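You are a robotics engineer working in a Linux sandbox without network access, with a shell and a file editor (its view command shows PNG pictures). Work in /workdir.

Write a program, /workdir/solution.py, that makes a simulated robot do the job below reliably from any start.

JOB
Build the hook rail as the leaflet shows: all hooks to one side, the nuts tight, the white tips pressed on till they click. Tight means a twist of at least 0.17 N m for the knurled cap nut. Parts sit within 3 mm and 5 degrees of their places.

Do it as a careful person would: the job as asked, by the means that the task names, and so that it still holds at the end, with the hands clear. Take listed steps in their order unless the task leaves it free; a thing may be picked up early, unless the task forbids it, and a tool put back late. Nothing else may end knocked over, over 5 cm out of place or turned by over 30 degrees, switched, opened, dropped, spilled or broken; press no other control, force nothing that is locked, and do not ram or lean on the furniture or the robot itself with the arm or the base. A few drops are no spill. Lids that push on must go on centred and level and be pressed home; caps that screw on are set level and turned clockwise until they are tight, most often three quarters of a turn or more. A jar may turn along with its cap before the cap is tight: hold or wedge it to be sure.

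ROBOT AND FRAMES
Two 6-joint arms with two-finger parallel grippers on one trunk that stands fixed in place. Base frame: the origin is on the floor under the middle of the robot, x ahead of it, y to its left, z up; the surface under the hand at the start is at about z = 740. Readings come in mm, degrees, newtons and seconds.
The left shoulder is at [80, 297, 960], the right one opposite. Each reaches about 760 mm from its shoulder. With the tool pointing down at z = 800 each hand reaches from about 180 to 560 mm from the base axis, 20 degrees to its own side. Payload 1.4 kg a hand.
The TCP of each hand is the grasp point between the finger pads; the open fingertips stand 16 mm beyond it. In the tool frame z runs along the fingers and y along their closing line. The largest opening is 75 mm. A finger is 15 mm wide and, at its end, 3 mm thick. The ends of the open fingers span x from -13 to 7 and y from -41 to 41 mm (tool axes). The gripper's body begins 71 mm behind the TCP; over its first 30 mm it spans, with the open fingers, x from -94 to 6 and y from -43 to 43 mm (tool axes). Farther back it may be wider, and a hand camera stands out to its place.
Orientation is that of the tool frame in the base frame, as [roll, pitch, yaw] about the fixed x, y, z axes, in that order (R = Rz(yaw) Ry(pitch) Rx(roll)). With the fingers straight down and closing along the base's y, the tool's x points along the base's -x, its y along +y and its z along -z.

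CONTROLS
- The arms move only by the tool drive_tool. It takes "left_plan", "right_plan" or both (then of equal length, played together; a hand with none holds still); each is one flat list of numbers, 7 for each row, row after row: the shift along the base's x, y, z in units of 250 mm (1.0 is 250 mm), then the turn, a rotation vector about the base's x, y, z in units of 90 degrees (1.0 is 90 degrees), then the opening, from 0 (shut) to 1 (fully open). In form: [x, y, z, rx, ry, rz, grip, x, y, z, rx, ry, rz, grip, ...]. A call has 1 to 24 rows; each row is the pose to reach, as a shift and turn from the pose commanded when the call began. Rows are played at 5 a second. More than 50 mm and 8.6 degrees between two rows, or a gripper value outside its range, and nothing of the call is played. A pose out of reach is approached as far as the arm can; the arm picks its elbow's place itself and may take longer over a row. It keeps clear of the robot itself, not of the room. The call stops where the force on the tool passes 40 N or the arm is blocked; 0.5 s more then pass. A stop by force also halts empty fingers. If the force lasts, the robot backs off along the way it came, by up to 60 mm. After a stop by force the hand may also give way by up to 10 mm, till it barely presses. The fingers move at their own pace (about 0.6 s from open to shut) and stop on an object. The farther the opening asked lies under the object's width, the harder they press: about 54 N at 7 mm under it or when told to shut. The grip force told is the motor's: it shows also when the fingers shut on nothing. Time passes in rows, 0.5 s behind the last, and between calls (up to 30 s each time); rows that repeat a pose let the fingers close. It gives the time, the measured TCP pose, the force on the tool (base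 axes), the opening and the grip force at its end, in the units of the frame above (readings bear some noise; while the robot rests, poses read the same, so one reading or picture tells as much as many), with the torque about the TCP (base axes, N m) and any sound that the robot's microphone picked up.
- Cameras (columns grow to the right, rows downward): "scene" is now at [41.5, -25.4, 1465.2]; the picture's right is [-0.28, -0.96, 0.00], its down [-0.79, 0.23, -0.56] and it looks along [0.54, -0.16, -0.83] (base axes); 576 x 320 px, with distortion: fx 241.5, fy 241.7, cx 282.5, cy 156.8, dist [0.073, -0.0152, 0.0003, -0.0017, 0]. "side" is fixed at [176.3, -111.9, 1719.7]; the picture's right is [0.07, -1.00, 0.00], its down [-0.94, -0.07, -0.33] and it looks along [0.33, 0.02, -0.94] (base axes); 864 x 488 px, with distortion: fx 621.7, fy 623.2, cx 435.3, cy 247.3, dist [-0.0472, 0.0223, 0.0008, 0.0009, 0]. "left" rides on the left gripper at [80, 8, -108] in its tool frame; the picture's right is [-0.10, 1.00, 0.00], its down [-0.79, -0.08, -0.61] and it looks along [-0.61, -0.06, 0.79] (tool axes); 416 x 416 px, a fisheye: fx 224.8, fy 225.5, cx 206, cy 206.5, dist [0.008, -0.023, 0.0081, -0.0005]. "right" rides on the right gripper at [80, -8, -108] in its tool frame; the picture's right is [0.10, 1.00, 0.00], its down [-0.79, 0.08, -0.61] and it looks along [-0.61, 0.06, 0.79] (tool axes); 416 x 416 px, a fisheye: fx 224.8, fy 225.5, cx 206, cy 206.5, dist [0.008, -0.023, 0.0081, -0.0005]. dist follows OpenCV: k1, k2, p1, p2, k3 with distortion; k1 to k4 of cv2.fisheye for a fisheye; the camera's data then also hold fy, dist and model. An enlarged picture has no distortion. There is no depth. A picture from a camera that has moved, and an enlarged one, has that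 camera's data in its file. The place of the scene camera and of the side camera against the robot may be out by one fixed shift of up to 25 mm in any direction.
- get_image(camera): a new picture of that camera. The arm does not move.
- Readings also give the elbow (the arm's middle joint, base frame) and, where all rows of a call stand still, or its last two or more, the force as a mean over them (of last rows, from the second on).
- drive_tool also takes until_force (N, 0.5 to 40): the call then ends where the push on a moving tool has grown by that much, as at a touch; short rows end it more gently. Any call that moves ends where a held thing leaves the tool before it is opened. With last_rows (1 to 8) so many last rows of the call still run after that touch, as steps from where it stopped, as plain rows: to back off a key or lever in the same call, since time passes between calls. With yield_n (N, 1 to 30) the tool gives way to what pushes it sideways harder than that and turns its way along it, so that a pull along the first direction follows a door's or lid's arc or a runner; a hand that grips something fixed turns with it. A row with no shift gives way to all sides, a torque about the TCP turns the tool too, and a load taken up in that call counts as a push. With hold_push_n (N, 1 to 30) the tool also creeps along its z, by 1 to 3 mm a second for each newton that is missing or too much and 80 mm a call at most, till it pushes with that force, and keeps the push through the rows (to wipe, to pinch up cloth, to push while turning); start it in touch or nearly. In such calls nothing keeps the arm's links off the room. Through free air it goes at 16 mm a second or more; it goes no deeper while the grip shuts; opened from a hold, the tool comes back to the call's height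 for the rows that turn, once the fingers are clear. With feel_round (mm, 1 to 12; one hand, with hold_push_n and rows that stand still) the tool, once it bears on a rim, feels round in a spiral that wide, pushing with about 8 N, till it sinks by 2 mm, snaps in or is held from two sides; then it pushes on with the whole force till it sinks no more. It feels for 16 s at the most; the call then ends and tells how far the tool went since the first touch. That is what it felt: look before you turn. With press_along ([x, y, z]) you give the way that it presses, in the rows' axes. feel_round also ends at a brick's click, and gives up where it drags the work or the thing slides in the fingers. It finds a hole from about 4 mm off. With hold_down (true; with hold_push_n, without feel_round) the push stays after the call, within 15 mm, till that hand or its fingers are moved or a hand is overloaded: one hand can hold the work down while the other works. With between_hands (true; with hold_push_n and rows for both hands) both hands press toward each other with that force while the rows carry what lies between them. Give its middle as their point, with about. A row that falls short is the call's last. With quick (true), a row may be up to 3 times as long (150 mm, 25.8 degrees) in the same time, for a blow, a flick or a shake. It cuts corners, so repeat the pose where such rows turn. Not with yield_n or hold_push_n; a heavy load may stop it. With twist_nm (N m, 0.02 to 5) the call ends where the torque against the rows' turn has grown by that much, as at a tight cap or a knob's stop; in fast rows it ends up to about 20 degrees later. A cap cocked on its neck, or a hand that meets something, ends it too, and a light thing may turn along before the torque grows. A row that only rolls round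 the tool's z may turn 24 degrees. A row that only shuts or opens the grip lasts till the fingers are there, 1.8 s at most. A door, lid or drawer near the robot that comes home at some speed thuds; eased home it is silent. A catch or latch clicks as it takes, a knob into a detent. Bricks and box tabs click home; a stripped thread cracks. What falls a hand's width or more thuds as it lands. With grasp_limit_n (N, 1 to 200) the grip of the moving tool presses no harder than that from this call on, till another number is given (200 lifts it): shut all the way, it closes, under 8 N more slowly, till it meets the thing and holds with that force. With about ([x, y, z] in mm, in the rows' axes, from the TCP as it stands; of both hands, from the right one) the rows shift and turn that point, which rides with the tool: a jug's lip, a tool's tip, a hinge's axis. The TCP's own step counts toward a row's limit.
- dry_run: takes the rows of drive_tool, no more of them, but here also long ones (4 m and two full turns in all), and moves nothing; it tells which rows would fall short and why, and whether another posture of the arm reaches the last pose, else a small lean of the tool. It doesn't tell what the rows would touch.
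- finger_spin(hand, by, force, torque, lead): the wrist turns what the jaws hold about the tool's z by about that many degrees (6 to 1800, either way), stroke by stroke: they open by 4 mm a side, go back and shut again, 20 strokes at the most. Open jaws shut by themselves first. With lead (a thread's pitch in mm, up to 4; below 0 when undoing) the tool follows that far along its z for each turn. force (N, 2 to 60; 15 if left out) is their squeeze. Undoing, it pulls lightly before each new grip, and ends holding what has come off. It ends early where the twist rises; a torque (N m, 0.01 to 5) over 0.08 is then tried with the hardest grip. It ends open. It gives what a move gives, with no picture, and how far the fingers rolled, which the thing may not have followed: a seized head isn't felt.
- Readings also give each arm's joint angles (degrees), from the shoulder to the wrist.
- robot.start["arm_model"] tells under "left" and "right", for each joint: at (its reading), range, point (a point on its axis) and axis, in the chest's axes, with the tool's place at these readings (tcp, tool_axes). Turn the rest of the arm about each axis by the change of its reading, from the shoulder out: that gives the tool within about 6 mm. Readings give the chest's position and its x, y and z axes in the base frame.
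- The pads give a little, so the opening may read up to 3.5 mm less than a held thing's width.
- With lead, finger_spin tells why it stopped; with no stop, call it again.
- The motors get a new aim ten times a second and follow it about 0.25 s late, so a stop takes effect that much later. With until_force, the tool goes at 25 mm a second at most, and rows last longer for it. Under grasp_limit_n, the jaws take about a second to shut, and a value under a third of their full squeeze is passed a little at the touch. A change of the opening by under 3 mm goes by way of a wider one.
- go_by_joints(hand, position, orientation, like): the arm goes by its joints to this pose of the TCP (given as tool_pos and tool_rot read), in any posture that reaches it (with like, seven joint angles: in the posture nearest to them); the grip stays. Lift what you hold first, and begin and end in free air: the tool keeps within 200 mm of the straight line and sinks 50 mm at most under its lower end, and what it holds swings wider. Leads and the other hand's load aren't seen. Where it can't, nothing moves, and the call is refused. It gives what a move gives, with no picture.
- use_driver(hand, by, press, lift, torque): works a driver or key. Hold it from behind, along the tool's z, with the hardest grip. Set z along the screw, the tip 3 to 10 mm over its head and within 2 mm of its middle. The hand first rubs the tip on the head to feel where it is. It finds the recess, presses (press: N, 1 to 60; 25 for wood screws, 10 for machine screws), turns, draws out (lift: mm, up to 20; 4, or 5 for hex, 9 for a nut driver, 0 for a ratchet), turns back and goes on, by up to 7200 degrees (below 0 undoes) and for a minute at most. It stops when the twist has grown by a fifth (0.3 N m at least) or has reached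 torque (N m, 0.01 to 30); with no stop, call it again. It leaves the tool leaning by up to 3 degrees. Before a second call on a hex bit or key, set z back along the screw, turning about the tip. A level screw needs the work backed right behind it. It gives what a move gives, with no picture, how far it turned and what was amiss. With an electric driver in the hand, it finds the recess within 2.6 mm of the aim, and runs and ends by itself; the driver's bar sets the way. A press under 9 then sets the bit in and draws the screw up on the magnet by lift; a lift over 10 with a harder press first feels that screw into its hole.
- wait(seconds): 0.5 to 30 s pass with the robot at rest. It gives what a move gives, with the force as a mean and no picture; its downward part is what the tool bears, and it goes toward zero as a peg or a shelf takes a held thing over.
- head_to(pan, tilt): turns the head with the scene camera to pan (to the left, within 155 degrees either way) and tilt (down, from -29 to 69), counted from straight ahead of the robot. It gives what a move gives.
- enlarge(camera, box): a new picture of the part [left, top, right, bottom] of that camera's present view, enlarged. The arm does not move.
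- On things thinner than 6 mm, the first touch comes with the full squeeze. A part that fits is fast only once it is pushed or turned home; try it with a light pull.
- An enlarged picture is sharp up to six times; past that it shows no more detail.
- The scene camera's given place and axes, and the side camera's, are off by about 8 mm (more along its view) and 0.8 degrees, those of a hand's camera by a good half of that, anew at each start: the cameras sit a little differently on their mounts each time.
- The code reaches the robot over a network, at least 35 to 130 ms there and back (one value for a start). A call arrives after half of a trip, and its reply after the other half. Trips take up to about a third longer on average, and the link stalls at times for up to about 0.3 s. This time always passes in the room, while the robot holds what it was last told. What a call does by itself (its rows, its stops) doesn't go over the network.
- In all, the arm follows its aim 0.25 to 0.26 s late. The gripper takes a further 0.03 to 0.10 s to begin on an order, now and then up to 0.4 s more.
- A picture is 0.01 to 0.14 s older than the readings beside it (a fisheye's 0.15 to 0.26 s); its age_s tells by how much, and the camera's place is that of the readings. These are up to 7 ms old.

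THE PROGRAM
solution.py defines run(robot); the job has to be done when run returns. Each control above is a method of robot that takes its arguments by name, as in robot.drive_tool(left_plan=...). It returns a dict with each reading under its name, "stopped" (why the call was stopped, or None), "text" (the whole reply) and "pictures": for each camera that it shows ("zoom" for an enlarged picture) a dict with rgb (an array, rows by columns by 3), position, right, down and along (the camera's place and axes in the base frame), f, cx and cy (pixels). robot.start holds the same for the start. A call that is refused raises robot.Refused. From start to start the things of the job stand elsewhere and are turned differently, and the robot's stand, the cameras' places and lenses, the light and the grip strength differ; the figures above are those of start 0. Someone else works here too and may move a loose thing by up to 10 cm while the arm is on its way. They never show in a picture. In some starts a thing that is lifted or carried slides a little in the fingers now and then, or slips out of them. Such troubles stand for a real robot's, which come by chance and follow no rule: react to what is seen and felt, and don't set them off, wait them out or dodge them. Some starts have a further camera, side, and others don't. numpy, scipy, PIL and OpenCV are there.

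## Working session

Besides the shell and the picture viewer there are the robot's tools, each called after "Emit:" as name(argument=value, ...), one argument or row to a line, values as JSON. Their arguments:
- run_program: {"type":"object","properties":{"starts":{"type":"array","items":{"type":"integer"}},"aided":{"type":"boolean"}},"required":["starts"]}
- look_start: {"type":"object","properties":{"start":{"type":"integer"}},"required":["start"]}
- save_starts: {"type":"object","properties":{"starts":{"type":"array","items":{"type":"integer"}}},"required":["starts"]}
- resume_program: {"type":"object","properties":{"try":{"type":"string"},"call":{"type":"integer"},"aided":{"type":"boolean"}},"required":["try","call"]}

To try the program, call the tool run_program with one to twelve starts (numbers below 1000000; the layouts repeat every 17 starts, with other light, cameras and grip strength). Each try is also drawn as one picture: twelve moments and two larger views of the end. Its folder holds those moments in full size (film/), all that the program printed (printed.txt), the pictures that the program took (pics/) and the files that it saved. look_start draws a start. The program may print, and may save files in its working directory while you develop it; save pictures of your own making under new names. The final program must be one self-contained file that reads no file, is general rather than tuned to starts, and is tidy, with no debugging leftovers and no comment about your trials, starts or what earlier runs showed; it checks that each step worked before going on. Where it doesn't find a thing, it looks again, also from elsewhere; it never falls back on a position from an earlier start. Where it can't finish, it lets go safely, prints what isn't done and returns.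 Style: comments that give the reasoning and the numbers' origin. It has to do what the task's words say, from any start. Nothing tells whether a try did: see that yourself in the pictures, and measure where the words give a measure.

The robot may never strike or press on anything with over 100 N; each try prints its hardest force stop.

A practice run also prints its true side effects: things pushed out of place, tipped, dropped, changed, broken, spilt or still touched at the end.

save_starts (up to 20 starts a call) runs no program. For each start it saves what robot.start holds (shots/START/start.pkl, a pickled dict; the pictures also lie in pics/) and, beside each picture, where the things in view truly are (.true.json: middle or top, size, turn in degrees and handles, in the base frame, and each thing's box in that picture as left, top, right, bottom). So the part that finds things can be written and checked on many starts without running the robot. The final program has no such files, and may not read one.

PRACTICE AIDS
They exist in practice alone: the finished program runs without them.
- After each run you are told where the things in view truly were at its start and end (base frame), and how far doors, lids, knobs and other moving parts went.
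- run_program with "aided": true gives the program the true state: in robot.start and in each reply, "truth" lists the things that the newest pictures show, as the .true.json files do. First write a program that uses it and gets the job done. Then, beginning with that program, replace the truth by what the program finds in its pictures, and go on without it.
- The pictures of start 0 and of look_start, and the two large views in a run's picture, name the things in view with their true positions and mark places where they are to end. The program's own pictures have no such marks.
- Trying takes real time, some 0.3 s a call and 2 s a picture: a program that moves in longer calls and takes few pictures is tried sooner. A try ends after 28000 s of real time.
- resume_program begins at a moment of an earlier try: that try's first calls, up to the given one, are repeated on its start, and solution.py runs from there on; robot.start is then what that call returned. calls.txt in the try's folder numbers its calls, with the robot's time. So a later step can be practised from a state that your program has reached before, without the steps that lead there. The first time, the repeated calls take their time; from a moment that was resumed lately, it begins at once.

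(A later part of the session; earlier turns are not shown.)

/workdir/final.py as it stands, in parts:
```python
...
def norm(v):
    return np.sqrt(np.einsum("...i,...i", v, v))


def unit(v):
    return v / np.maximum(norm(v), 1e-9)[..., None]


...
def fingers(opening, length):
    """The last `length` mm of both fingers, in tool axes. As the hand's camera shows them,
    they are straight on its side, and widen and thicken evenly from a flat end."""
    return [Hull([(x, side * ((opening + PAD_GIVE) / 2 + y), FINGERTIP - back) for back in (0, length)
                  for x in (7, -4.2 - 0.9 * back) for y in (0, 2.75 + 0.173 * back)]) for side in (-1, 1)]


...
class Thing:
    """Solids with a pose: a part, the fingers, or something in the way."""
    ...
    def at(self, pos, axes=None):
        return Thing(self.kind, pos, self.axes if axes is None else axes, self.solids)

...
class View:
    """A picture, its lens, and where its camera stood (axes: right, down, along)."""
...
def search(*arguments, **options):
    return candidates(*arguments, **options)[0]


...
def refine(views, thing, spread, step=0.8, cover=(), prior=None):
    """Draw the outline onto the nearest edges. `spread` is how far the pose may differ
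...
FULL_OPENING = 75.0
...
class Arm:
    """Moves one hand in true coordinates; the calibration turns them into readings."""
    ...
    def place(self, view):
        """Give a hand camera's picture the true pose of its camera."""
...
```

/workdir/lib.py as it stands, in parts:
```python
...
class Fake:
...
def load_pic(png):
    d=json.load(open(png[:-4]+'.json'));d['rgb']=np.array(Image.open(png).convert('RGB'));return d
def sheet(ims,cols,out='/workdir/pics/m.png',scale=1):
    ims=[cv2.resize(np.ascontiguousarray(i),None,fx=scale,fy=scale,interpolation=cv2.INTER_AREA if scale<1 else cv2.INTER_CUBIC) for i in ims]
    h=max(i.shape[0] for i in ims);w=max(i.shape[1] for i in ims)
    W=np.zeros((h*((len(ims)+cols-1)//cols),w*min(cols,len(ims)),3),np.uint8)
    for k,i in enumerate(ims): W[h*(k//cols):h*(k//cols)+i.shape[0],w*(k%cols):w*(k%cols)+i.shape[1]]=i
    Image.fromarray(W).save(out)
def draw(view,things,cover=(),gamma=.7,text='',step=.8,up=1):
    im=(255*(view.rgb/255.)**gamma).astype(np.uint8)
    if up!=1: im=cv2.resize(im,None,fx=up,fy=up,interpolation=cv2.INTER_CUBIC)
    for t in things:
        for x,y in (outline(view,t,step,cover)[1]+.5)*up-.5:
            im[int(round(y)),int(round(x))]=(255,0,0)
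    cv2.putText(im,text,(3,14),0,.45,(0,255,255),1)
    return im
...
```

```bash
cd /workdir && cat src/50_plan.py; cat dev/00_log.py dev/main.py
```

```text
# ---------------------------------------------------------------- choosing a grip

# Where a part is held: its width between the pads, and how far over its foot the
# fingertips end (on a hook's hub clear of the saddle, on the bar a little under it).
HOLDS = {"spacer": (20, 3), "nut": (22, 5), "tip": (15, 3), "hook": (20, 10), "prong": (7, 27), "bar": (30, -3),
         "lying spacer": (20, 2.5), "lying nut": (22, 3), "lying tip": (15, 2.5),
         "spacer ends": (16, 2.5), "nut ends": (22, 3), "tip ends": (16, 2.5),
         "left-lying hook": (38, 15.5), "right-lying hook": (38, 15.5),
         "upturned nut": (22, 8), "upturned tip": (15, 4), "upturned hook": (21.5, 6),
         "flat bar": (30, 2.5), "bar on edge": (6, 14)}
SIDE_ROOM = 7.0                      # between an open finger and the part
TILTS = (0, 5, 10, -10, 15, 20, -20, 25, 30, -30, 35, 40, -40, -42, 44, 48, 52, 56, 60)
HOVER = 45.0                         # how far a hand draws back from its work
MARGINS = (2.5, 1.3, 0.3)            # between the hand and other things: as a rule, and at a pinch
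ROOMY = 9.0                          # a gap that covers all doubt about their places


class Grip:
    """The tool's pose in a part's frame. Tilting the hand about its closing line adds up
    to 200 mm of reach and leaves the pads flat on the part's upright sides."""

    def __init__(self, hold, tilt, turned=0.0, roll=0.0, along=0.0):
        self.hold, self.tilt, self.turned, self.roll = hold, tilt, turned, roll
        self.width, low = HOLDS[hold]
        self.opening = self.width + 2 * SIDE_ROOM
        self.axes = attitude(turned, tilt, roll)
        askew = abs(wrap(turned, 180)) * (hold == "hook")
        if hold == "hook" and not askew:         # a tilted pad's corner fits into the saddle's notch
            low -= 0.09 * abs(tilt)
        if hold == "flat bar":                   # the higher finger of a rolled hand has to reach its side too
            low -= 15 * np.tan(np.radians(abs(roll)))
        # The pad's lowest 4 mm go over the part's middle; beside that they would squeeze it out.
        pad = PAD @ self.axes.T
        lowest = pad[:, 2].min()
        self.pinch = PRONG * (hold == "prong") + [0, along, low + 3]
        self.pos = (self.pinch - pad[pad[:, 2] < lowest + 4].mean(0)) * [1, 1, 0] + UP * (low - lowest)
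        self.cost = 2 * abs(tilt) + 4 * abs(roll) + abs(along) + askew + 60 * (hold in ("prong", "flat bar"))
        if hold == "bar on edge":
            self.axes = turn(1, -90) @ self.axes
            self.pos, self.pinch = (turn(1, -90) @ (point - 15 * UP) + 3 * UP for point in (self.pos, self.pinch))

    def like(self, other):
        return (self.hold, self.turned) == (other.hold, other.turned) and abs(self.tilt - other.tilt) < 8

    def on(self, part):
        return part.world(self.pos), part.axes @ self.axes


def grips(kind, most, any_way=False):
    """The ways to hold a part with at most that tilt, the best first.
    With `any_way`, also those that serve only to move it."""
    tilts = [tilt for tilt in TILTS if abs(tilt) <= most]
    if kind in ROUND:
        found = [Grip(kind, tilt) for tilt in tilts]
    elif kind == "bar":      # across its middle, where it hangs level
        found = [Grip(kind, tilt, turned, roll) for tilt in range(-30, 21, 5) for turned in (-90, 90)
                 for roll in (0, -4, 4, -8, 8, -12, 12, -16, 16)]
    elif kind == "fallen bar":       # near enough to its middle that the pads keep it from swinging down
        found = [Grip(hold, tilt, turned, roll, along) for hold, most in (("bar", 15), ("flat bar", 25), ("bar on edge", 30))
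                 for tilt in (-20, -10, 0, 10, 20) for turned in (-90, 90)
                 for roll in range(-most, most + 1, 5) for along in range(-60, 61, 20)]
    else:
        found = [Grip(kind, tilt, turned) for tilt in tilts for turned in (0, 180)]
    if kind == "hook":       # the fingers have to pass either side of its arm
        found += [Grip(kind, tilt, side + askew) for tilt in tilts if abs(tilt) <= min(most - 10, 30)
                  for side in (0, 180) for askew in (-15, 15, -30, 30)]
        found += [Grip("prong", tilt, turned) for tilt in tilts for turned in range(0, 360, 15) if any_way]
    if kind.startswith("lying") and any_way:
        found += [Grip(kind.split()[-1] + " ends", tilt, turned) for tilt in tilts for turned in (-90, 90)]
    return sorted(found, key=lambda grip: grip.cost)


def turning_over(kind):
    """How far to turn a fallen part about its closing line, and the grips that allow it. The table
    leaves the hand 52 degrees one way and 44 the other. 75 bring a part well past its tipping point, 96 a hook off its back."""
    swing, tilts = (96, [52]) if kind == "upturned hook" else (75, [35, 40, 45])
    return turn(1, -swing), [Grip(kind, tilt, 180) for tilt in tilts]


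def drawn_back(pose, distance):
    """Straight up, and a little back for a tilted hand, which has less reach higher up."""
    pos, axes = pose
    return pos + distance * (UP - 0.3 * axes[..., 2] * [1, 1, 0]), axes


class Workplace:
    """Where everything is, and how a hand gets about between it."""

    def __init__(self):
        self.plate = self.leaflet = self.map = None
        self.loose = []          # parts on the table, the bar among them
        self.doubtful = []       # guesses at things on the table that need a close look
        self.fitted = []         # parts on the rail
        self.blocks = []
        self.margin = MARGINS[0]
        self.failures = []       # grips that have failed, each with where the part stood

    def on_plate(self, thing):
        return thing.carried_by(self.plate.pos, self.plate.axes)

    def move_plate(self, plate):
        own = [part.seen_from(self.plate.pos, self.plate.axes) for part in self.fitted]
        self.plate = plate
        self.fitted = [self.on_plate(part) for part in own]

    def wanted(self, kind):
        """How many parts of this kind the rail still lacks."""
        return (1 if kind == "bar" else len(STUD_PLACES)) - sum(part.kind == kind for part in self.fitted)

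    def things(self, but=None):
        things = [self.plate, self.leaflet] + self.fitted + self.loose + self.doubtful + self.blocks
        return [thing for thing in things if thing is not None and thing is not but]

    def room_round(self, arm, grip, place, but):
        """How many mm the open hand has to spare round a part at that place, and on its way in.
        It has none if the fingers would shut on a neighbour as well."""
        pose, things = grip.on(place), self.things(but)
        if arm.clearance([pose], grip.width, things) < self.margin:
            return 0
        if place.sort == "hook":             # the rest of it is in the way too; a fallen one's rod lies low
            rest = HOOK_BODY if grip.hold == "prong" else HOOK_ARM if grip.hold == "hook" else place.solids[:2]
            things.append(Thing("rest", place.pos, place.axes, rest))
        heights = [(pose[0] + solid.corners @ pose[1].T)[:, 2].min() - TABLE for solid in arm.shape(grip.opening)]
        if min(heights[:2]) < min(self.margin, 1.5) or min(heights[2:]) < 4:         # the first two solids are the fingers' ends
            return 0
        return arm.clearance([drawn_back(pose, mm) for mm in (0, 15, HOVER)], grip.opening, things)

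    def best_place(self, arm, grip, places, but, limit=np.inf):
        """Of these (cost, place) pairs the cheapest that this grip can serve, with its cost.
        A round part that stands upright is given the yaw that suits the hand."""
        model = places[0][1]
        swings = turn(2, np.arange(-180, 180, 10) if model.kind in ROUND and model.axes[2, 2] > 0.9 else [0])
        extra = np.repeat([cost for cost, _ in places], len(swings))
        pos = np.repeat([place.pos for _, place in places], len(swings), 0)
        axes = np.concatenate([swings @ place.axes for _, place in places])
        pose = pos + axes @ grip.pos, axes @ grip.axes
        slack = np.minimum(arm.slack(*pose), arm.slack(*drawn_back(pose, HOVER)))
        aslant = np.abs(wrap(heading(pose[1][..., 1]) - 90 - heading(pos - arm.base)))
        costs = extra + 0.1 * aslant + np.maximum(aslant - 75, 0) + 150 / np.maximum(slack, 1)
        best = limit, None
        for i in np.argsort(costs)[:400]:
            if slack[i] > 2 * self.margin and costs[i] < best[0]:
                place = model.at(pos[i], axes[i])
                room = self.room_round(arm, grip, place, but)
                cost = costs[i] + 3 * max(ROOMY - room, 0)
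                if room > self.margin and cost < best[0]:
                    best = cost, place
        return best

    def transfer(self, arm, part, targets, choices):
        """The best of these grips with which the arm can move the part to one of the
        (cost, place) targets: the grip and the part's poses before and after, or None."""
        best_cost, best = np.inf, None
        for grip in choices:
            if grip.cost >= best_cost or not targets:
                break
            # A grip that has failed here once is less welcome, one that has twice not at all.
            failed = sum(grip.like(other) and norm(part.pos - pos) < 12 for other, pos in self.failures)
            cost = grip.cost + 25 * failed if failed < 2 else np.inf
            taking, start = self.best_place(arm, grip, [(cost, part)], part, best_cost)
            if start:
                leaving, end = self.best_place(arm, grip, targets, part, best_cost - taking)
                if end:
                    best_cost, best = taking + leaving, (grip, start, end)
        return best

    def open_table(self, but=None):
        """Points all over the table, and how much room there is round each."""
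        x, y = np.meshgrid(np.arange(260.0, 640, 20), np.arange(-660.0, 400, 20))
        points = np.c_[x.ravel(), y.ravel(), np.full(x.size, TABLE)]
        gaps = [thing.gap(points + 5 * UP) for thing in self.things(but)]
        return points, np.min([self.map.bare(points) + 10] + gaps, 0)

    def free_spots(self, part, arm, lean=None):
        """(cost, place) pairs on the table where the part lies well for this arm, or is
        to be left at that lean. The more room the better. A hook is wanted as it will sit,
        and a fallen part where the hand can tip it up."""
        points, room = self.open_table(but=part)
        reach = norm((points - arm.base)[:, :2])
        costs = np.maximum(70 - room, 0) + 0.15 * np.maximum(np.abs(reach - 350) - 50, 0)
        costs += 0.03 * (norm(points - part.pos) + norm(points - self.plate.pos))
        costs += 50 * (norm(points - part.pos) < 40) * (lean is None)        # its present place has not served
        shape = part.at((0, 0, 0), np.eye(3) if lean is None else lean)
        shape = shape.at(-UP * shape.skin[:, 2].min() * (lean is not None))
        swings = np.arange(-180, 180, 20) if part.kind not in ROUND or lean is not None else np.zeros(1)
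        yaws = turn(2, self.plate.yaw + 180 + swings)
        tipping = turning_over(part.kind)[1] if part.kind in RESTS and lean is None else []
        chosen, spots = [], []
        for i in np.argsort(costs):
            if room[i] > 32 and 200 < reach[i] < 500 and all(norm(points[i] - points[k]) > 35 for k in chosen):
                chosen.append(i)
                # How much room it has, whichever way it is turned; a hook that tips over needs its whole length.
                skins = points[i] + shape.skin[::4] @ yaws.transpose(0, 2, 1)
                gaps = [thing.gap(skins).min(1) for thing in self.things(but=part) if thing.gap(points[i]) < 100]
                good = np.min(gaps + [self.map.bare(skins * [1, 1, 0] + TABLE * UP).min(1)], 0) > 12
                good &= lean is None or part.sort != "hook" or room[i] > 55
                if tipping:
                    slacks = np.array([arm.slack(points[i] + yaws @ grip.pos, yaws @ grip.axes) for grip in tipping])
                    good &= slacks.max(0) > 12
                    good[good] = [self.room_round(arm, tipping[k], shape.carried_by(points[i], axes), part) > self.margin
                                  for k, axes in zip(slacks.argmax(0)[good], yaws[good])]
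                spots += [(costs[i] + abs(swing) * (part.kind == "hook"), shape.carried_by(points[i], axes))
                          for swing, axes in zip(swings[good], yaws[good])]
        return spots

    def rest_spots(self, bar):
        """(cost, place) pairs for a fallen bar on its rest: flat, or leaning so that it drops flat there."""
        spots = []
        for lean, along in itertools.product((0, -15, 15, 65, 115), (0, -30, 30)):
            leaning = bar.at((0, 0, 0), turn(1, lean))
            edge = leaning.skin[leaning.skin[:, 2].argmin()]
            side = np.sign(edge[0] - leaning.world(3 * UP)[0])
            place = leaning.at([15 * side - edge[0], along, -edge[2]])
            spots.append((abs(lean) / 3 + abs(along) / 3, place.carried_by(self.blocks[0].pos, self.blocks[0].axes)))
        return spots

    def shoving(self, arm, part):
        """The hand's poses before and after it slides the part into the open with the back of its shut
        fingers, and the part's shift; None if there is no way. Leaning over it, they get under the board too."""
        def behind(shift, axes, height):
            """The fingers that high over the table, and 3 mm short of the part."""
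            pos = (middle - axes @ [-2, 0, FINGERTIP]) * [1, 1, 0] + UP * (TABLE + height - (ends.skin @ axes[2]).min())
            return next(pos for pos in pos - np.outer(range(120), unit(shift)) if ends.at(pos, axes).gap(part.skin).min() > 3)

        middle, others = part.skin.mean(0), self.things(but=part)
        ends = Thing("fingers", (0, 0, 0), solids=fingers(0, 60))
        points, room = self.open_table(but=part)
        shifts = (points - middle) * [1, 1, 0]
        costs = np.where((room > 25) & (np.abs(norm(shifts) - 80) < 45), norm(shifts) - np.minimum(room, 60), np.inf)
        for height, shift in itertools.product((5, 9), shifts[np.argsort(costs)[:np.isfinite(costs).sum()]]):
            trail = part.skin[::3] + np.linspace(0.15 * shift, shift, 12)[:, None] + UP
            if min(thing.gap(trail).min() for thing in others) < 0:
                continue
            for lean, tilt, side in itertools.product((0, 25, 40, 45, 50), (0, 25), (-1, 1)):
                # The hand rights itself on the way, which lifts the wrist over the rail.
                first, last = (attitude(heading(shift) + 90 * side, tilt, angle * side) for angle in (lean, lean / 2))
                start, end = (behind(shift, first, height), first), (behind(shift, last, 5) + shift, last)
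                poses = [(start[0] - mm * first[:, 2], first) for mm in (60, 30, 0)] + between(start, end, 15, 7)
                if min(arm.slack(*pose) for pose in poses) > 5 and arm.clearance(poses, 0, others) > 0:
                    return start, end, shift
        return None

    def vantage(self, arm, point, height, aside, side=0):
        """Two poses, that far to either side, from which the open hand looks down on this point
        of the table from about that high, if it can `side` degrees round it; None if there are none."""
        things, screens = self.things(), (BODY.at(arm.base - arm.told_base), self.leaflet)
        ways = itertools.product(TILTS, range(-90, 91, 30), (0, 40, 80))
        for tilt, swing, ahead in sorted(ways, key=lambda way: abs(way[0]) + abs(way[1] - side) / 2 + way[2] / 4):
            axes = attitude(heading(point - arm.base) + swing, tilt)
            pos = point - (height + FINGERTIP) * axes[:, 2] - ahead * axes[:, 0]
            poses = [(pos + mm * axes[:, 1], axes) for mm in (aside, -aside)]
            sight = np.linspace(point + 15 * UP, pos + axes @ arm.mount[0], 30)
            if (min(arm.slack(*pose) for pose in poses) > 4 and pos[2] > TABLE + 55
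                    and arm.clearance(poses, FULL_OPENING, things) > 15
                    and all(thing.gap(sight).min() > 8 for thing in screens if thing)):
                return poses
        return None

    def route(self, arm, target):
        """Poses from the hand's aim to the target: up, clear of the board, across and down."""
        def in_the_open(pose, height, pull):
            pos, axes = drawn_back(pose, max(TABLE + height - pose[0][2], 0))
            inward = unit((arm.base - pos) * [1, 1, 0])
            above = next((pos + mm * inward for mm in range(0, 200, 10) if arm.slack(pos + mm * inward, axes) > 4), pos)
            pos = above + inward * min(pull, max(norm((above - arm.base)[:2]) - 380, 0))
            if abs(pos[1]) < 520 and pos[2] < 1000:          # by the board
                pos[0] = max(pos[0], 300)
            pos = next((end for end in np.linspace(pos, above, 11) if arm.slack(end, axes) > 4), above)
            return (above, axes), (pos, axes)

        def safety(poses):
            slack = min(arm.slack(*pose) for pose in poses)
            return min(arm.clearance(poses, arm.opening, things, arm.load), 10 + 10 * slack)

        things, routes = self.things(), []
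        detours = (70, 0), (115, 0), (115, 70), (170, 70), (170, 200), (280, 200)
        for (height, pull), across in itertools.product(detours, (arm.arc, arm.swing)):
            corners = [arm.goal, *in_the_open(arm.goal, height, pull), *in_the_open(target, height, pull)[::-1], target]
            poses = []
            for leg, (origin, end) in enumerate(zip(corners, corners[1:])):
                if leg == 2:
                    poses += across(origin, end)
                elif norm(end[0] - origin[0]) > 1:
                    poses += arm.line(*end, step=25.0, origin=origin)
            routes.append((safety(poses[:-1] or poses), poses))
            if routes[-1][0] > 10:
                break
        best, poses = max(routes, key=lambda route: route[0])
        log("  route", len(routes), best)
        if best < 0 and best < safety([arm.goal]) - 2:       # from a tight spot, the hand has to get out
            raise Setback("the %s hand has no clear way" % arm.side)
        return poses


_log=[None,0,None]
def log(*a):
    if _log[0] is None: _log[0]=open('log.txt','w')
    f=lambda x: np.array2string(x,precision=1,suppress_small=True,max_line_width=300) if isinstance(x,np.ndarray) else '%.2f'%x if isinstance(x,float) else str(x)
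    _log[0].write(' '.join(map(f,a))+'\n');_log[0].flush()
def log_stop(arm,stopped):
    if "asked" not in stopped: log("STOP", arm.side, stopped, arm.pose[0], arm.force)
def show(view,things,name,cover=()):
    import pickle
    im=(255*(np.clip(view.rgb,0,255)/255.)**.7).astype(np.uint8)
    for t in things:
        for x,y in outline(view,t,1.,cover)[1]: im[int(round(y)),int(round(x))]=(255,0,0)
    cv2.putText(im,'%d %s '%(_log[1],name)+' '.join('%.2f'%t.match for t in things),(3,14),0,.5,(0,255,255),1)
    cv2.imwrite('v%03d_%s.jpg'%(_log[1],name),im[...,::-1],[1,92])
    if name=='map': view=copy.copy(view);view.rgb=np.clip(view.rgb,0,255).astype(np.uint8)
    pickle.dump((dict(view.__dict__),[(t.kind,t.pos,t.axes) for t in things],[(t.kind,t.pos,t.axes,getattr(t,'opening',None)) for t in cover]),open('v%03d_%s.pkl'%(_log[1],name),'wb'))
    _log[1]+=1
def save_state(J,name):
    import pickle
    T=lambda t:(t.kind,t.pos,t.axes)
    d=dict(plate=T(J.plate),loose=[T(t) for t in J.loose],doubtful=[T(t) for t in J.doubtful],fitted=[T(t) for t in J.fitted],head_error=J.head_error,start=J.robot.start,
        arms={a.side:dict(errors=a.errors,mount=a.mount,aim=a.aim,opening=a.opening,sightings=a.sightings,read=a.read,width=a.width,reply={k:v for k,v in a.reply.items() if k!='pictures'}) for a in (J.right,J.left)},
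        blocks=[(b.pos,b.axes,[s.corners for s in b.solids]) for b in J.blocks],leaflet=J.leaflet and (J.leaflet.pos,J.leaflet.axes,J.leaflet.solids[0].corners),map=(J.map.grey,dict(J.map.view.__dict__,rgb=J.map.view.rgb.astype(np.uint8))))
    if hasattr(J,'last'):
        g=J.last[0];d['last']=((g.hold,g.tilt,g.turned,g.roll),T(J.last[1]),T(J.last[2]))
    pickle.dump(d,open(name+'.pkl','wb'));log('STATE',name,J.right.reply['time_s'],'call',J.robot.n,J.robot.T)
def load_state(robot,f):
    import pickle
    d=pickle.load(open(f,'rb'));robot=Timed(robot);robot.start=d['start'];J=Job(robot)
    J.plate=Thing(*d['plate']);J.loose=[Thing(*t) for t in d['loose']];J.fitted=[Thing(*t) for t in d['fitted']];J.head_error=d['head_error']
    for a in (J.right,J.left): a.__dict__.update(d['arms'][a.side])
    J.blocks=[Thing('rest',p,a,[Hull(c) for c in cs]) for p,a,cs in d.get('blocks',[])]
    J.leaflet=d['leaflet'] and Thing('leaflet',*d['leaflet'][:2],[Hull(d['leaflet'][2])])
    J.map=Survey.__new__(Survey);J.map.grey=d['map'][0];J.map.view=View.__new__(View);J.map.view.__dict__.update(d['map'][1])
    if 'last' in d: J.last=Grip(*d['last'][0]),Thing(*d['last'][1]),Thing(*d['last'][2])
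    return J
class Timed:
    def __init__(s,r): s.__dict__.update(r=r,T={},n=0)
    def __setattr__(s,k,v): s.__dict__[k]=v
    def __getattr__(s,k):
        import time
        f=getattr(s.r,k)
        if k in ('start','Refused'): return f
        def g(**a):
            t=time.time();r=f(**a);e=s.T.setdefault(k,[0,0]);e[0]+=1;e[1]+=round(time.time()-t,1);s.n+=1;return r
        return g

_run=run
def run(robot):
    import builtins
    global print
    print=log
    try:
        _run(Timed(robot));log('END')
    except Exception:
        import traceback;log('FAILED',traceback.format_exc())
```

```bash
cd /workdir && cat lib.py ld.py | head -60; for d in runs/03[03]_start* runs/026_start*; do echo "$d $(grep '^fingers' $d/log.txt | awk 'NR%2==0' | tr '\n' ' ')"; done; head -30 runs/033_start126/log.txt; ls runs/033_start126/pics | head -40
```

```text
import glob,pickle,json,sys
for f in sorted(glob.glob('/workdir/src/*.py')): exec(compile(open(f).read(),f,'exec'))
from PIL import Image
class Fake:
    def __init__(s,start): s.start=start
def load_pic(png):
    d=json.load(open(png[:-4]+'.json'));d['rgb']=np.array(Image.open(png).convert('RGB'));return d
def sheet(ims,cols,out='/workdir/pics/m.png',scale=1):
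    ims=[cv2.resize(np.ascontiguousarray(i),None,fx=scale,fy=scale,interpolation=cv2.INTER_AREA if scale<1 else cv2.INTER_CUBIC) for i in ims]
    h=max(i.shape[0] for i in ims);w=max(i.shape[1] for i in ims)
    W=np.zeros((h*((len(ims)+cols-1)//cols),w*min(cols,len(ims)),3),np.uint8)
    for k,i in enumerate(ims): W[h*(k//cols):h*(k//cols)+i.shape[0],w*(k%cols):w*(k%cols)+i.shape[1]]=i
    Image.fromarray(W).save(out)
def draw(view,things,cover=(),gamma=.7,text='',step=.8,up=1):
    im=(255*(view.rgb/255.)**gamma).astype(np.uint8)
    if up!=1: im=cv2.resize(im,None,fx=up,fy=up,interpolation=cv2.INTER_CUBIC)
    for t in things:
        for x,y in (outline(view,t,step,cover)[1]+.5)*up-.5:
            im[int(round(y)),int(round(x))]=(255,0,0)
    cv2.putText(im,text,(3,14),0,.45,(0,255,255),1)
    return im
np.set_printoptions(linewidth=200,suppress=True)
def tune(D,shape,p0,steps,rounds=3):
    """D: [views, thing, spread, cover]; joint Gauss-Newton by coordinate probing"""
    p=np.array(p0,float);steps=np.array(steps,float)
    def ev(p,keep=False):
        S=shape(p);c=0
        for e in D:
            r=refine(e[0],Thing(e[1].kind,e[1].pos,e[1].axes,S),e[2],cover=e[3]);c+=getattr(r,'soft',0)
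            if keep: e[1]=r
        return c/len(D)
    for k in range(rounds):
        ev(p,True);c0=ev(p)
        for i in range(len(p)):
            for sg in (1,-1):
                moved=False
                while True:
                    q=p.copy();q[i]+=sg*steps[i];c=ev(q)
                    if c<=c0: break
                    p,c0,moved=q,c,True
                if moved: break
        print(k,p.round(2),round(c0,4),flush=True);steps*=.55
    ev(p,True)
    return p
def log(*a): pass
def show(*a,**k): pass
def load_view(f):
    d,th,cov=pickle.load(open(f,'rb'));v=View.__new__(View);v.__dict__.update(d)
    return v,[Thing(*t) for t in th if t[0] in SHAPES],cov
from lib import *
exec(open('dev/00_log.py').read().replace('def log(','def _log_(').replace('def show(','def _show_('))
def state(run,name):
    d=pickle.load(open(f'/workdir/runs/{run}/{name}.pkl','rb'))
    return load_state(Fake(d['start']),f'/workdir/runs/{run}/{name}.pkl')
runs/030_start112 fingers right [ 1.4 -5.2 -1. ] [-0.  -0.   0.2] 0.55 fingers left [-0.1 -1.4  6.5] [ 0.6  0.  -0.3] 0.49 
runs/030_start53 fingers right [-1.5  1.2  4.3] [-0.   0.1  0. ] 0.61 fingers left [-3.8  4.  -0.5] [-0.  -0.1 -0. ] 0.60 
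runs/030_start54 fingers right [-0.8  0.2  0.5] [ 0. -0.  0.] 0.57 fingers left [-3.1 -1.   3.3] [-0.  -0.2  0. ] 0.54 
runs/030_start55 fingers right [-6.4 -0.7  2.8] [-0.2 -0.1  0.1] 0.50 fingers left [3.4 1.8 0.2] [-0.1  0.   0. ] 0.57 
runs/030_start56 fingers right [ 6.3 -2.1 -2.3] [ 0.2  0.1 -0.1] 0.57 fingers left [-2.6  2.7  9.8] [ 0.1 -0.  -0.4] 0.58 
runs/030_start59 fingers right [-5.7 -0.6  4.1] [-0.6 -0.1  0.3] 0.57 fingers left [-1.8 -0.6  5.2] [-0.1 -0.1  0.1] 0.52 
runs/030_start62 fingers right [-1.7 -1.6  6.3] [-0.1 -0.   0.3] 0.56 fingers left [-3.3 -0.2  8.7] [-0. -0.  0.] 0.55 
runs/030_start63 fingers right [-0.2 -0.7 -6.6] [ 0.1  0.  -0.1] 0.51 fingers left [ 5.8 -0.8 -4.7] [-0.1 -0.1 -0. ] 0.59 
runs/030_start66 fingers right [5.4 1.8 3.6] [ 0.4 -0.1 -0.4] 0.50 fingers left [-5.6 -1.1  5.4] [ 0.  -0.   0.1] 0.58 
runs/030_start67 fingers right [-0.9  3.3 -2.6] [-0.2 -0.2 -0.2] 0.58 fingers left [-9.  -3.6  5.6] [-0.2 -0.1  0.2] 0.60 
runs/030_start69 fingers right [ 1.1 -1.1  1.3] [ 0.3  0.1 -0.2] 0.56 fingers left [-3.1  2.7 -4.9] [ 0.3 -0.2 -0.1] 0.53 
runs/030_start82 fingers right [-5.8  3.1  3. ] [ 0.  -0.1 -0. ] 0.55 fingers left [ 4.6  2.7 -4.4] [ 0.   0.1 -0. ] 0.56 
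runs/033_start120 fingers right [ 1.3 -3.2 -1. ] [ 0.3 -0.  -0.1] 0.54 fingers left [-2.  -3.  -4.5] [ 0.  -0.2  0. ] 0.54 
runs/033_start121 fingers right [-10.5   1.3  10.3] [ 0.2 -0.1 -0.1] 0.56 fingers left [-7.5 -4.   1.2] [-0.2 -0.1  0.4] 0.57 
runs/033_start122 fingers right [ 0.5 -0.4 -0. ] [ 0.2 -0.2 -0.1] 0.58 fingers left [-4.5 -4.2 -0. ] [ 0.2 -0.1  0.1] 0.57 
runs/033_start123 fingers right [ 4.1  1.5 10.5] [ 0.2 -0.  -0.4] 0.50 fingers left [ 0.5  0.7 -6.3] [-0.  0. -0.] 0.54 
runs/033_start124 fingers right [-1.5  0.7  6.6] [ 0.1 -0.   0.2] 0.59 fingers left [-1.  -4.2  0.4] [ 0.  -0.1 -0. ] 0.61 
runs/033_start125 fingers right [ 2.3 -0.3  4.9] [ 0.  -0.2  0.1] 0.58 fingers left [-5.8  2.7  7.9] [ 0.  -0.1  0.1] 0.55 
runs/033_start126 fingers right [8.9 0.2 4.6] [ 0.1  0.1 -0.1] 0.21 fingers right [13.7  3.5  2.5] [ 0.   0.  -0.1] 0.15 fingers right [8.6 0.5 4.5] [ 0.1  0.1 -0.3] 0.22 fingers right [12.4  6.  -1. ] [-0.1  0.1  0.1] 0.34 fingers left [1.4 0.4 3.5] [ 0.1 -0.  -0.4] 0.56 
runs/033_start127 fingers right [-3.6 -4.8  5.3] [-0.1 -0.1  0.2] 0.56 fingers left [ 1.6 -3.2 -8.6] [-0.  -0.2  0.2] 0.62 
runs/033_start128 fingers right [-3.4  5.3  4.2] [-0.1 -0.2  0.2] 0.51 fingers left [-1.2 -7.8  3.6] [-0.1 -0.1  0.1] 0.58 
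runs/033_start129 fingers right [ 3.7 -1.  -7.6] [-0.1  0.1  0.3] 0.60 fingers left [2.4 1.  0. ] [ 0.1 -0.1 -0. ] 0.54 
runs/033_start130 fingers right [-1.1  1.6 10.8] [ 0.  -0.1 -0. ] 0.57 fingers left [-7.4 -3.1  1.6] [ 0.1 -0.2  0. ] 0.55 
runs/033_start131 fingers right [-6.5 -7.4  4.9] [-0.2 -0.2  0.1] 0.53 fingers left [-7.8 -1.5  7.4] [ 0.1 -0.1  0.2] 0.58 
runs/026_start34 fingers right [ 2.1 -4.8  0.7] [0.  0.1 0.1] 0.59 fingers left [-7.5  1.7  4.1] [ 0.1 -0.1 -0.1] 0.56 
runs/026_start35 fingers right [ 3.6  2.4 -1.9] [ 0.1 -0.1 -0.3] 0.56 fingers left [-3.1  1.4  3.1] [ 0.1  0.  -0.2] 0.57 
runs/026_start38 fingers right [ 0.6 -5.5 -2.3] [ 0.2  0.  -0. ] 0.57 fingers left [ 2.4  4.4 -0.2] [-0.2 -0.1  0.1] 0.57 
runs/026_start40 fingers right [ 4.8 -3.2 -3. ] [ 0.2 -0.1 -0.1] 0.60 fingers left [-0.8 -4.4 -0.3] [ 0.4 -0.1 -0.4] 0.56 
runs/026_start41 fingers right [-7.1 -5.5  0.6] [ 0.1 -0.1  0.1] 0.55 fingers left [-6.7  2.9  6. ] [-0.5 -0.1  0.4] 0.57 
runs/026_start43 fingers right [ 1.9  1.1 -5.4] [ 0.1 -0.2 -0.1] 0.56 fingers left [-3.8 -1.   5.3] [ 0.   0.  -0.1] 0.57 
runs/026_start44 fingers right [ 6.  -1.6 -4.1] [0.1 0.1 0.1] 0.56 fingers left [-2.8 -2.3 -0.2] [ 0.  -0.1  0. ] 0.25 fingers left [-2.7 -2.3 -0.1] [ 0.  -0.1  0. ] 0.20 fingers left [-3.  -2.1  0.3] [ 0.  -0.1  0. ] 0.30 
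runs/026_start46 fingers right [-0.7  8.6  7.1] [ 0.  -0.2 -0.2] 0.49 fingers left [-5.8  1.1  2. ] [-0.2 -0.1  0.1] 0.58 
runs/026_start47 fingers right [ 2.  -4.9 -2.1] [0.1 0.  0.1] 0.59 fingers left [-2.1  3.6  1. ] [ 0.   0.2 -0.2] 0.57 
runs/026_start48 fingers right [-0.7 -2.1  4. ] [ 0.3  0.1 -0.3] 0.58 fingers left [-2.4 -5.8  1.4] [ 0.4 -0.  -0.2] 0.57 
runs/026_start49 fingers right [-3.   3.   0.8] [ 0.3  0.  -0.4] 0.56 fingers left [-2.2 -2.6  7.4] [-0.1 -0.1  0.1] 0.57 
runs/026_start65 fingers right [-4.5  0.8  3. ] [-0.2 -0.   0.1] 0.58 fingers left [-2.7  4.8  4.3] [ 0.  -0.1 -0. ] 0.58 
survey 9.00 bar 562 -140, hook 614 -420, hook 548 -485, hook 431 -449, hook 341 -370, nut 512 132, nut 425 187, nut 408 102, nut 346 -180, spacer 462 131, spacer 419 43, spacer 333 -101, spacer 293 74, tip 384 194, tip 319 -272, tip 305 -143, tip 290 -185, doubtful  [ 447.8 -193.3  740. ]
  route 1 52.55
fingers right [8.6 0.2 3.8] 0.24
fingers right [8.9 0.2 4.6] [ 0.1  0.1 -0.1] 0.21
  route 1 55.91
fingers right [13.5  3.5 -0.4] 0.15
fingers right [13.7  3.5  2.5] [ 0.   0.  -0.1] 0.15
  route 1 55.91
fingers right [8.9 0.3 3.3] 0.28
fingers right [8.6 0.5 4.5] [ 0.1  0.1 -0.3] 0.22
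  route 1 87.00
fingers right [11.9  5.8 -2. ] 0.32
fingers right [12.4  6.  -1. ] [-0.1  0.1  0.1] 0.34
  route 1 76.00
  settle [ 0.5  0.2 -0.5] [ 0.  -0.1  0.1]
  route 1 26.06
  settle [-0.7  0.5 -0.3] [-0.1  0.1  0. ]
  route 1 30.19
  settle [-0.2  0.1 -0.2] [0.1 0.2 0.1]
  route 1 28.60
  settle [0.2 0.4 0.4] [0.1 0.1 0. ]
  route 1 18.88
  settle [-0.7 -0.3 -0.2] [-0.1 -0.   0. ]
  route 1 18.95
  settle [ 0.  -0.  -0.4] [ 0.  0. -0.]
  route 1 16.24
  settle [-0.7 -0.5 -0.3] [ 0.   0.1 -0.1]
cal right [1.4 0.7 2.9 4.2 2.6 2.5 0.8 2.1 3.  4.7 3.1 3.9 1.5 0.4 1.5 2.1 0.8 1.8 1.6 3.6]
  route 3 28.41
table [360.8   0.5 748.4] [-2.5 -1.3  0.3]
000_left.json
000_left.png
000_right.json
000_right.png
000_scene.json
000_scene.png
000_side.json
000_side.png
005_scene.json
005_scene.png
006_zoom.json
006_zoom.png
007_zoom.json
007_zoom.png
008_zoom.json
008_zoom.png
009_zoom.json
009_zoom.png
010_zoom.json
010_zoom.png
011_zoom.json
011_zoom.png
012_zoom.json
012_zoom.png
013_zoom.json
013_zoom.png
014_zoom.json
014_zoom.png
017_zoom.json
017_zoom.png
018_zoom.json
018_zoom.png
019_zoom.json
019_zoom.png
021_zoom.json
021_zoom.png
022_zoom.json
022_zoom.png
023_zoom.json
023_zoom.png
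```

```bash
cd /workdir && cat src/15_shapes.py | sed -n 1,238p
```

```text
# ---------------------------------------------------------------- shapes
# Every thing is a few convex solids. Each has `edges` to look for in a picture, `points`
# all over it, and a `gap` to other points, which tells what hides or would touch what.

def segment(start, end, step):
    """Points along a straight edge, each followed by the edge's direction."""
    count = max(1, int(round(norm(end - start) / step)))
    points = start + np.outer((np.arange(count) + 0.5) / count, end - start)
    return np.c_[points, np.tile(unit(end - start), (count, 1))]


def circle(radius, height, step):
    around = np.linspace(0, 360, max(8, int(2 * np.pi * radius / step)), endpoint=False)
    return np.c_[flat(around) * radius + UP * height, flat(around + 90)]


class Lathe:
    """A turned solid: (radius, height) pairs from its foot up, and the radii of the holes
    in its foot and top. On a smooth one only the outline shows, on the others every rim."""

    def __init__(self, profile, at=(0, 0, 0), bores=(0, 0), smooth=False, flutes=()):
        self.radii, self.heights = np.array(profile, float).T
        self.at, self.bores, self.smooth, self.flutes = np.array(at, float), bores, smooth, flutes

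    def points(self):
        heights = np.union1d(self.heights, np.arange(self.heights[0] + 5, self.heights[-1] - 2, 5))
        return np.concatenate([circle(np.interp(z, self.heights, self.radii), z, 4.0)[:, :3] for z in heights]) + self.at

    def gap(self, points):
        local = points - self.at
        z = local[..., 2]
        return np.maximum(norm(local[..., :2]) - np.interp(z, self.heights, self.radii),
                          np.maximum(self.heights[0] - z, z - self.heights[-1]))

    def edges(self, eye, step):
        eye = eye - self.at
        r, z = self.radii, self.heights
        # A face is seen where the cosine of the angle from the eye's side exceeds its limit.
        limits = (r[:-1] - (z[:-1] - eye[2]) * np.diff(r) / np.diff(z)) / norm(eye[:2])
        limits = np.r_[2 * np.sign(eye[2] - z[0]), limits, 2 * np.sign(z[-1] - eye[2])]
        found = [circle(bore, height, step) for bore, height in zip(self.bores, z[[0, -1]]) if bore]
        found += [segment(flat(a) * r[0] + UP * (z[0] + 2), flat(a) * r[1] + UP * z[1], step) for a in self.flutes]
        for i in range(len(r)):
            rim = circle(r[i], z[i], step)
            cosine = rim[:, :2] @ unit(eye[:2]) / r[i]
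            below, above = cosine > limits[i], cosine > limits[i + 1]
            found.append(rim[below ^ above if self.smooth else below | above])
            if abs(limits[i + 1]) < 1:
                for way in flat(heading(eye) + np.degrees(np.arccos(limits[i + 1])) * np.array([-1, 1])):
                    found.append(segment(way * r[i] + UP * z[i], way * r[i + 1] + UP * z[i + 1], step))
        return np.concatenate(found) + np.r_[self.at, 0, 0, 0]


class Hull:
    """The convex solid round these corners."""

    def __init__(self, corners):
        self.hull = ConvexHull(corners)
        self.corners, self.planes = self.hull.points, np.unique(self.hull.equations.round(6), axis=0)

    def creases(self):
        faces, normals = self.hull.simplices, self.hull.equations[:, :3]
        return [self.corners[np.intersect1d(faces[a], faces[b])] for a, others in enumerate(self.hull.neighbors)
                for b in others if a < b and normals[a] @ normals[b] < 0.99]

    def points(self):
        return np.r_[self.corners, self.edges(None, 5.0)[:, :3]]

    def gap(self, points):
        heights = self.planes[:, :3] @ points.reshape(-1, 3).T + self.planes[:, 3:]
        return heights.max(0).reshape(points.shape[:-1])

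    def edges(self, eye, step):
        return np.concatenate([segment(a, b, step) for a, b in self.creases])


class Drilled:
    """A flat solid with upright holes through it."""

    def __init__(self, solid, places, radius):
        self.solid, self.places, self.radius, self.points = solid, places, radius, solid.points

    def gap(self, points):
        to_hole = norm(points[..., None, :2] - self.places[:, :2]).min(-1)
        return np.maximum(self.solid.gap(points), self.radius - to_hole)

    def edges(self, eye, step):
        # The rims are drawn closer than the long edges, since they alone tell the lengthwise place.
        rims = [circle(self.radius, z, step / 2) + np.r_[place, 0, 0, 0]
                for z in np.unique(self.solid.corners[:, 2]) for place in self.places]
        return np.concatenate([self.solid.edges(eye, step)] + rims)


class Posed:
    """A solid that is turned and shifted."""

    def __init__(self, solid, pos, axes):
        self.solid, self.pos, self.axes = solid, np.array(pos, float), axes
        self.points = solid.points @ axes.T + self.pos

    def gap(self, points):
        return self.solid.gap((points - self.pos) @ self.axes)

    def edges(self, eye, step):
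        found = self.solid.edges((eye - self.pos) @ self.axes, step)
        return np.c_[found[:, :3] @ self.axes.T + self.pos, found[:, 3:] @ self.axes.T]


def block(xs, ys, zs):
    return Hull([(x, y, z) for x in xs for y in ys for z in zs])


def fingers(opening, length):
    """The last `length` mm of both fingers, in tool axes. As the hand's camera shows them,
    they are straight on its side, and widen and thicken evenly from a flat end."""
    return [Hull([(x, side * ((opening + PAD_GIVE) / 2 + y), FINGERTIP - back) for back in (0, length)
                  for x in (7, -4.2 - 0.9 * back) for y in (0, 2.75 + 0.173 * back)]) for side in (-1, 1)]


# The parts' sizes, measured in enlarged pictures. A part's origin is in the middle of
# its foot (a hook's: under its hub); a hook's prong lies along x, the rail along y.
FINGERTIP = 16.0
PAD_GIVE = 1.3           # the opening reads this much under the gap between the fingers
PAD = np.array([(x, 0, FINGERTIP - back) for back in np.arange(0, 12, 0.5)
                for x in np.linspace(7, -4.2 - 0.9 * back, 24)])      # points all over a pad's end
STUD_PLACES = np.outer([127.5, 42.5, -42.5, -127.5], [0, 1, 0])
STUD_TOP = 56.0
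PRONG = np.array([46.3, 0.0, 0.0])
PRONG_TOP, HUB_TOP = 40.0, 16.0


def stud(at):
    return [Lathe([(4, 8), (4, 39)], at, smooth=True), Lathe([(4, 38.7), (4, 54.4), (2.9, STUD_TOP)], at)]


def cap_nut(at, flutes=()):
    return [Lathe([(10.7, 0), (10.9, 15.3)], at, (4.6, 0), True, flutes), Lathe([(10.9, 16.6), (8, 21.6), (7.3, 22)], at)]


HOOK_ARM = [Lathe([(3.5, 13), (3.5, 38.8), (2.4, PRONG_TOP)], PRONG),                  # prong, bend and rod
            Posed(Lathe([(3.5, -1.3), (3.5, 8.7)], smooth=True), (41, 0, 7.7), turn(1, 45)),
            Posed(Lathe([(3.5, 8), (3.5, 41.3)], smooth=True), (0, 0, 7.7), turn(1, 90))]
HOOK_BODY = [Lathe([(10, 4.3), (10, 15), (9, HUB_TOP)], bores=(4.6, 4.6))] + [           # hub, saddle and lips
    block((side * inner, side * 19), (-11, 11), zs) for side in (-1, 1) for inner, zs in ((5.5, (4, 7.7)), (15.5, (0.3, 4)))]
SHAPES = {
    "stud": stud((0, 0, 0)),
    "plate": [block((-30, 30), (-170, 170), (0, 8))] + [solid for at in STUD_PLACES for solid in stud(at)],
    "bar": [Drilled(block((-15, 15), (-170, 170), (0, 6)), STUD_PLACES, 4.7)],
    "spacer": [Lathe([(10, 0), (10, 16)], bores=(5.6, 5.6))],
    "nut": cap_nut((0, 0, 0)),
    "tip": [Lathe([(7.5, 0), (7.5, 12.6), (6.1, 14.6), (4, 16)], bores=(4.2, 0), smooth=True)],
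    "hook": HOOK_ARM + HOOK_BODY,
}

# How a dropped part can come to rest, from its convex hull and centre of mass. In the part's
# own axes: what points down, the line to grip along and the point to grip at; then that
# point's height. The shape is built over that point, with y as the line and its top toward x.
RESTS = {
    "lying spacer": ((1, 0, 0), (0, 1, 0), (0, 0, 10), 9.7),
    "lying nut": ((1, 0, 0), (0, 1, 0), (0, 0, 11), 10.8),
    "lying tip": ((1, 0, 0), (0, 1, 0), (0, 0, 9), 7.4),
    "left-lying hook": ((0, 0.98, 0.21), (-1, 0, 0), (0, -8, 5), 19.4),
    "right-lying hook": ((0, -0.98, 0.21), (1, 0, 0), (0, 8, 5), 19.4),
    "upturned nut": ((0, 0, 1), (0, 1, 0), (0, 0, 8), 14.0),
    "upturned tip": ((0, 0, 1), (0, 1, 0), (0, 0, 6), 10.0),
    "upturned hook": ((-0.41, 0, 0.91), (0, -1, 0), (0, 0, 8), 11.3),
}


def fallen(kind, down, line, point, height):
    up = -unit(np.array(down, float))
    axes = np.array([np.cross(line, up), line, up])
    # A standing nut's flutes mirror the table and don't show; on top of a lying one they glitter.
    solids = cap_nut((0, 0, 0), range(150, 211, 15)) if kind == "lying nut" else SHAPES[kind.split()[-1]]
    return [Posed(solid, UP * height - axes @ point, axes) for solid in solids]


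SHAPES.update({kind: fallen(kind, *rest) for kind, rest in RESTS.items()})
SHAPES["fallen bar"] = SHAPES["bar"]     # anywhere but flat on its rest, at any roll
PART_KINDS = ("spacer", "nut", "tip", "hook", *RESTS)
ROUND = ("spacer", "nut", "tip", "upturned nut", "upturned tip")         # alike from all sides
SIGHT_STEPS = np.r_[0.5, 1, 2, 3, 4.5, 6:30:2, 30:100:4, 100:200:8]      # along a line of sight


class Thing:
    """Solids with a pose: a part, the fingers, or something in the way."""

    def __init__(self, kind, pos, axes=np.eye(3), solids=None):
        self.kind, self.pos, self.axes = kind, np.array(pos, float), axes
        self.solids = SHAPES[kind] if solids is None else solids
        self.match = 0.0

    def at(self, pos, axes=None):
        return Thing(self.kind, pos, self.axes if axes is None else axes, self.solids)

    def seen_from(self, pos, axes):
        """The same thing in the frame with this pose."""
        return self.at((self.pos - pos) @ axes, axes.T @ self.axes)

    def carried_by(self, pos, axes):
        return self.at(pos + axes @ self.pos, axes @ self.axes)

    def world(self, points):
        return points @ self.axes.T + self.pos

    def gap(self, points):
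        """About how far these points are from it; below 0 inside."""
        local = (points - self.pos) @ self.axes
        return functools.reduce(np.minimum, (solid.gap(local) for solid in self.solids))

    @property
    def sort(self):
        """What it is, however it lies."""
        return self.kind.split()[-1]

    @property
    def yaw(self):
        return heading(self.axes[:, 0])

    def skin(self):
        """Points along its edges, close enough that no finger fits between them."""
        return self.world(np.concatenate([solid.points for solid in self.solids]))

    def edges(self, eye, step, cover=()):
        """Points on the edges that show from there, and the edges' directions."""
        found = np.concatenate([solid.edges((eye - self.pos) @ self.axes, step) for solid in self.solids])
        points = self.world(found[:, :3])
        rays = points[:, None] + unit(eye - points)[:, None] * SIGHT_STEPS[:, None]
        seen = self.gap(rays).min(1) > -0.15
        for other in cover:
            seen &= other.gap(rays).min(1) > 0.7
        return points[seen], found[seen, 3:] @ self.axes.T
```

```bash
cd /workdir && cat > tfing.py <<'EOF'
from ld import *
import time
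def first_views(run):
    d=pickle.load(open(f'/workdir/runs/{run}/cal.pkl','rb'))
    out=[]
    for side in ('right','left'):
        arm=Arm(Fake(d['start']),side)
        for p in sorted(glob.glob(f'/workdir/runs/{run}/pics/*zoom.png')):
            j=json.load(open(p[:-4]+'.json'))
            pos=np.array(j['position'])
            if pos[2]<1200 and np.sign(pos[1])==(1 if side=='left' else -1) and pos[2]>1000 and pos[0]<450:
                v=arm.place(View(load_pic(p)))
                if abs(v.tool[0][2]-910)<25 and abs(norm((v.tool[0]-arm.base)[:2])-280)<45 and v.tool[1][2,2]<-0.98:
                    out.append((side,p,v));break
    return out
if __name__=='__main__':
    ims=[]
    for run in sys.argv[1:]:
        for side,p,view in first_views(run):
            guess=Thing("fingers", *view.tool, fingers(FULL_OPENING, 22))
            nearer=unit(view.pos-guess.pos)
            t=time.time()
            trials=[search(view, guess.at(guess.pos + mm * nearer), 22, grain=0.5, level=False) for mm in range(-24, 25, 3)]
            found=max(trials,key=lambda t:t.match)
            r=refine([view], found, [4, 4, 4, 0.4, 0.4, 0.4], prior=guess)
            print(run,side,p[-12:],((r.pos-guess.pos)@guess.axes).round(1),round(found.match,2),round(r.match,2),round(time.time()-t,1),np.round([t.match for t in trials],2))
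            ims.append(draw(view,[guess,r],text=run[-3:]+side))
    sheet(ims[:8],4)
EOF
OMP_NUM_THREADS=1 python3 tfing.py 033_start126 026_start44 033_start121 033_start123
```

```text
033_start126 right 017_zoom.png [14.7  3.  -8.9] 0.36 0.38 0.6 [0.21 0.21 0.21 0.22 0.23 0.24 0.24 0.25 0.26 0.29 0.28 0.26 0.27 0.36 0.35 0.27 0.27]
033_start126 left 094_zoom.png [1.1 0.7 3. ] 0.44 0.47 0.4 [0.3  0.3  0.28 0.3  0.31 0.31 0.34 0.43 0.44 0.34 0.3  0.29 0.28 0.26 0.26 0.25 0.25]
026_start44 right 017_zoom.png [ 6.  -1.7 -4.1] 0.44 0.46 0.3 [0.27 0.26 0.28 0.28 0.28 0.29 0.31 0.31 0.3  0.3  0.44 0.43 0.32 0.3  0.3  0.29 0.27]
026_start44 left 080_zoom.png [-5.9 -2.7 14.7] 0.44 0.35 0.3 [0.31 0.35 0.44 0.42 0.33 0.29 0.3  0.28 0.27 0.26 0.25 0.25 0.24 0.25 0.24 0.24 0.23]
033_start121 right 017_zoom.png [-10.2   1.3   9.2] 0.47 0.5 0.6 [0.34 0.33 0.39 0.47 0.46 0.38 0.32 0.32 0.31 0.29 0.28 0.27 0.27 0.26 0.28 0.29 0.29]
033_start121 left 084_zoom.png [-7.4 -4.2  1. ] 0.43 0.48 0.3 [0.28 0.29 0.3  0.31 0.32 0.36 0.43 0.38 0.32 0.3  0.31 0.3  0.28 0.27 0.26 0.25 0.25]
033_start123 right 017_zoom.png [4.2 1.  8.4] 0.34 0.31 0.6 [0.25 0.25 0.27 0.26 0.26 0.28 0.34 0.34 0.29 0.28 0.29 0.29 0.28 0.3  0.29 0.29 0.28]
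033_start123 left 083_zoom.png [ 0.5  0.7 -6.3] 0.44 0.45 0.5 [0.23 0.24 0.25 0.26 0.26 0.29 0.3  0.29 0.29 0.4  0.44 0.38 0.29 0.29 0.29 0.28 0.26]
```

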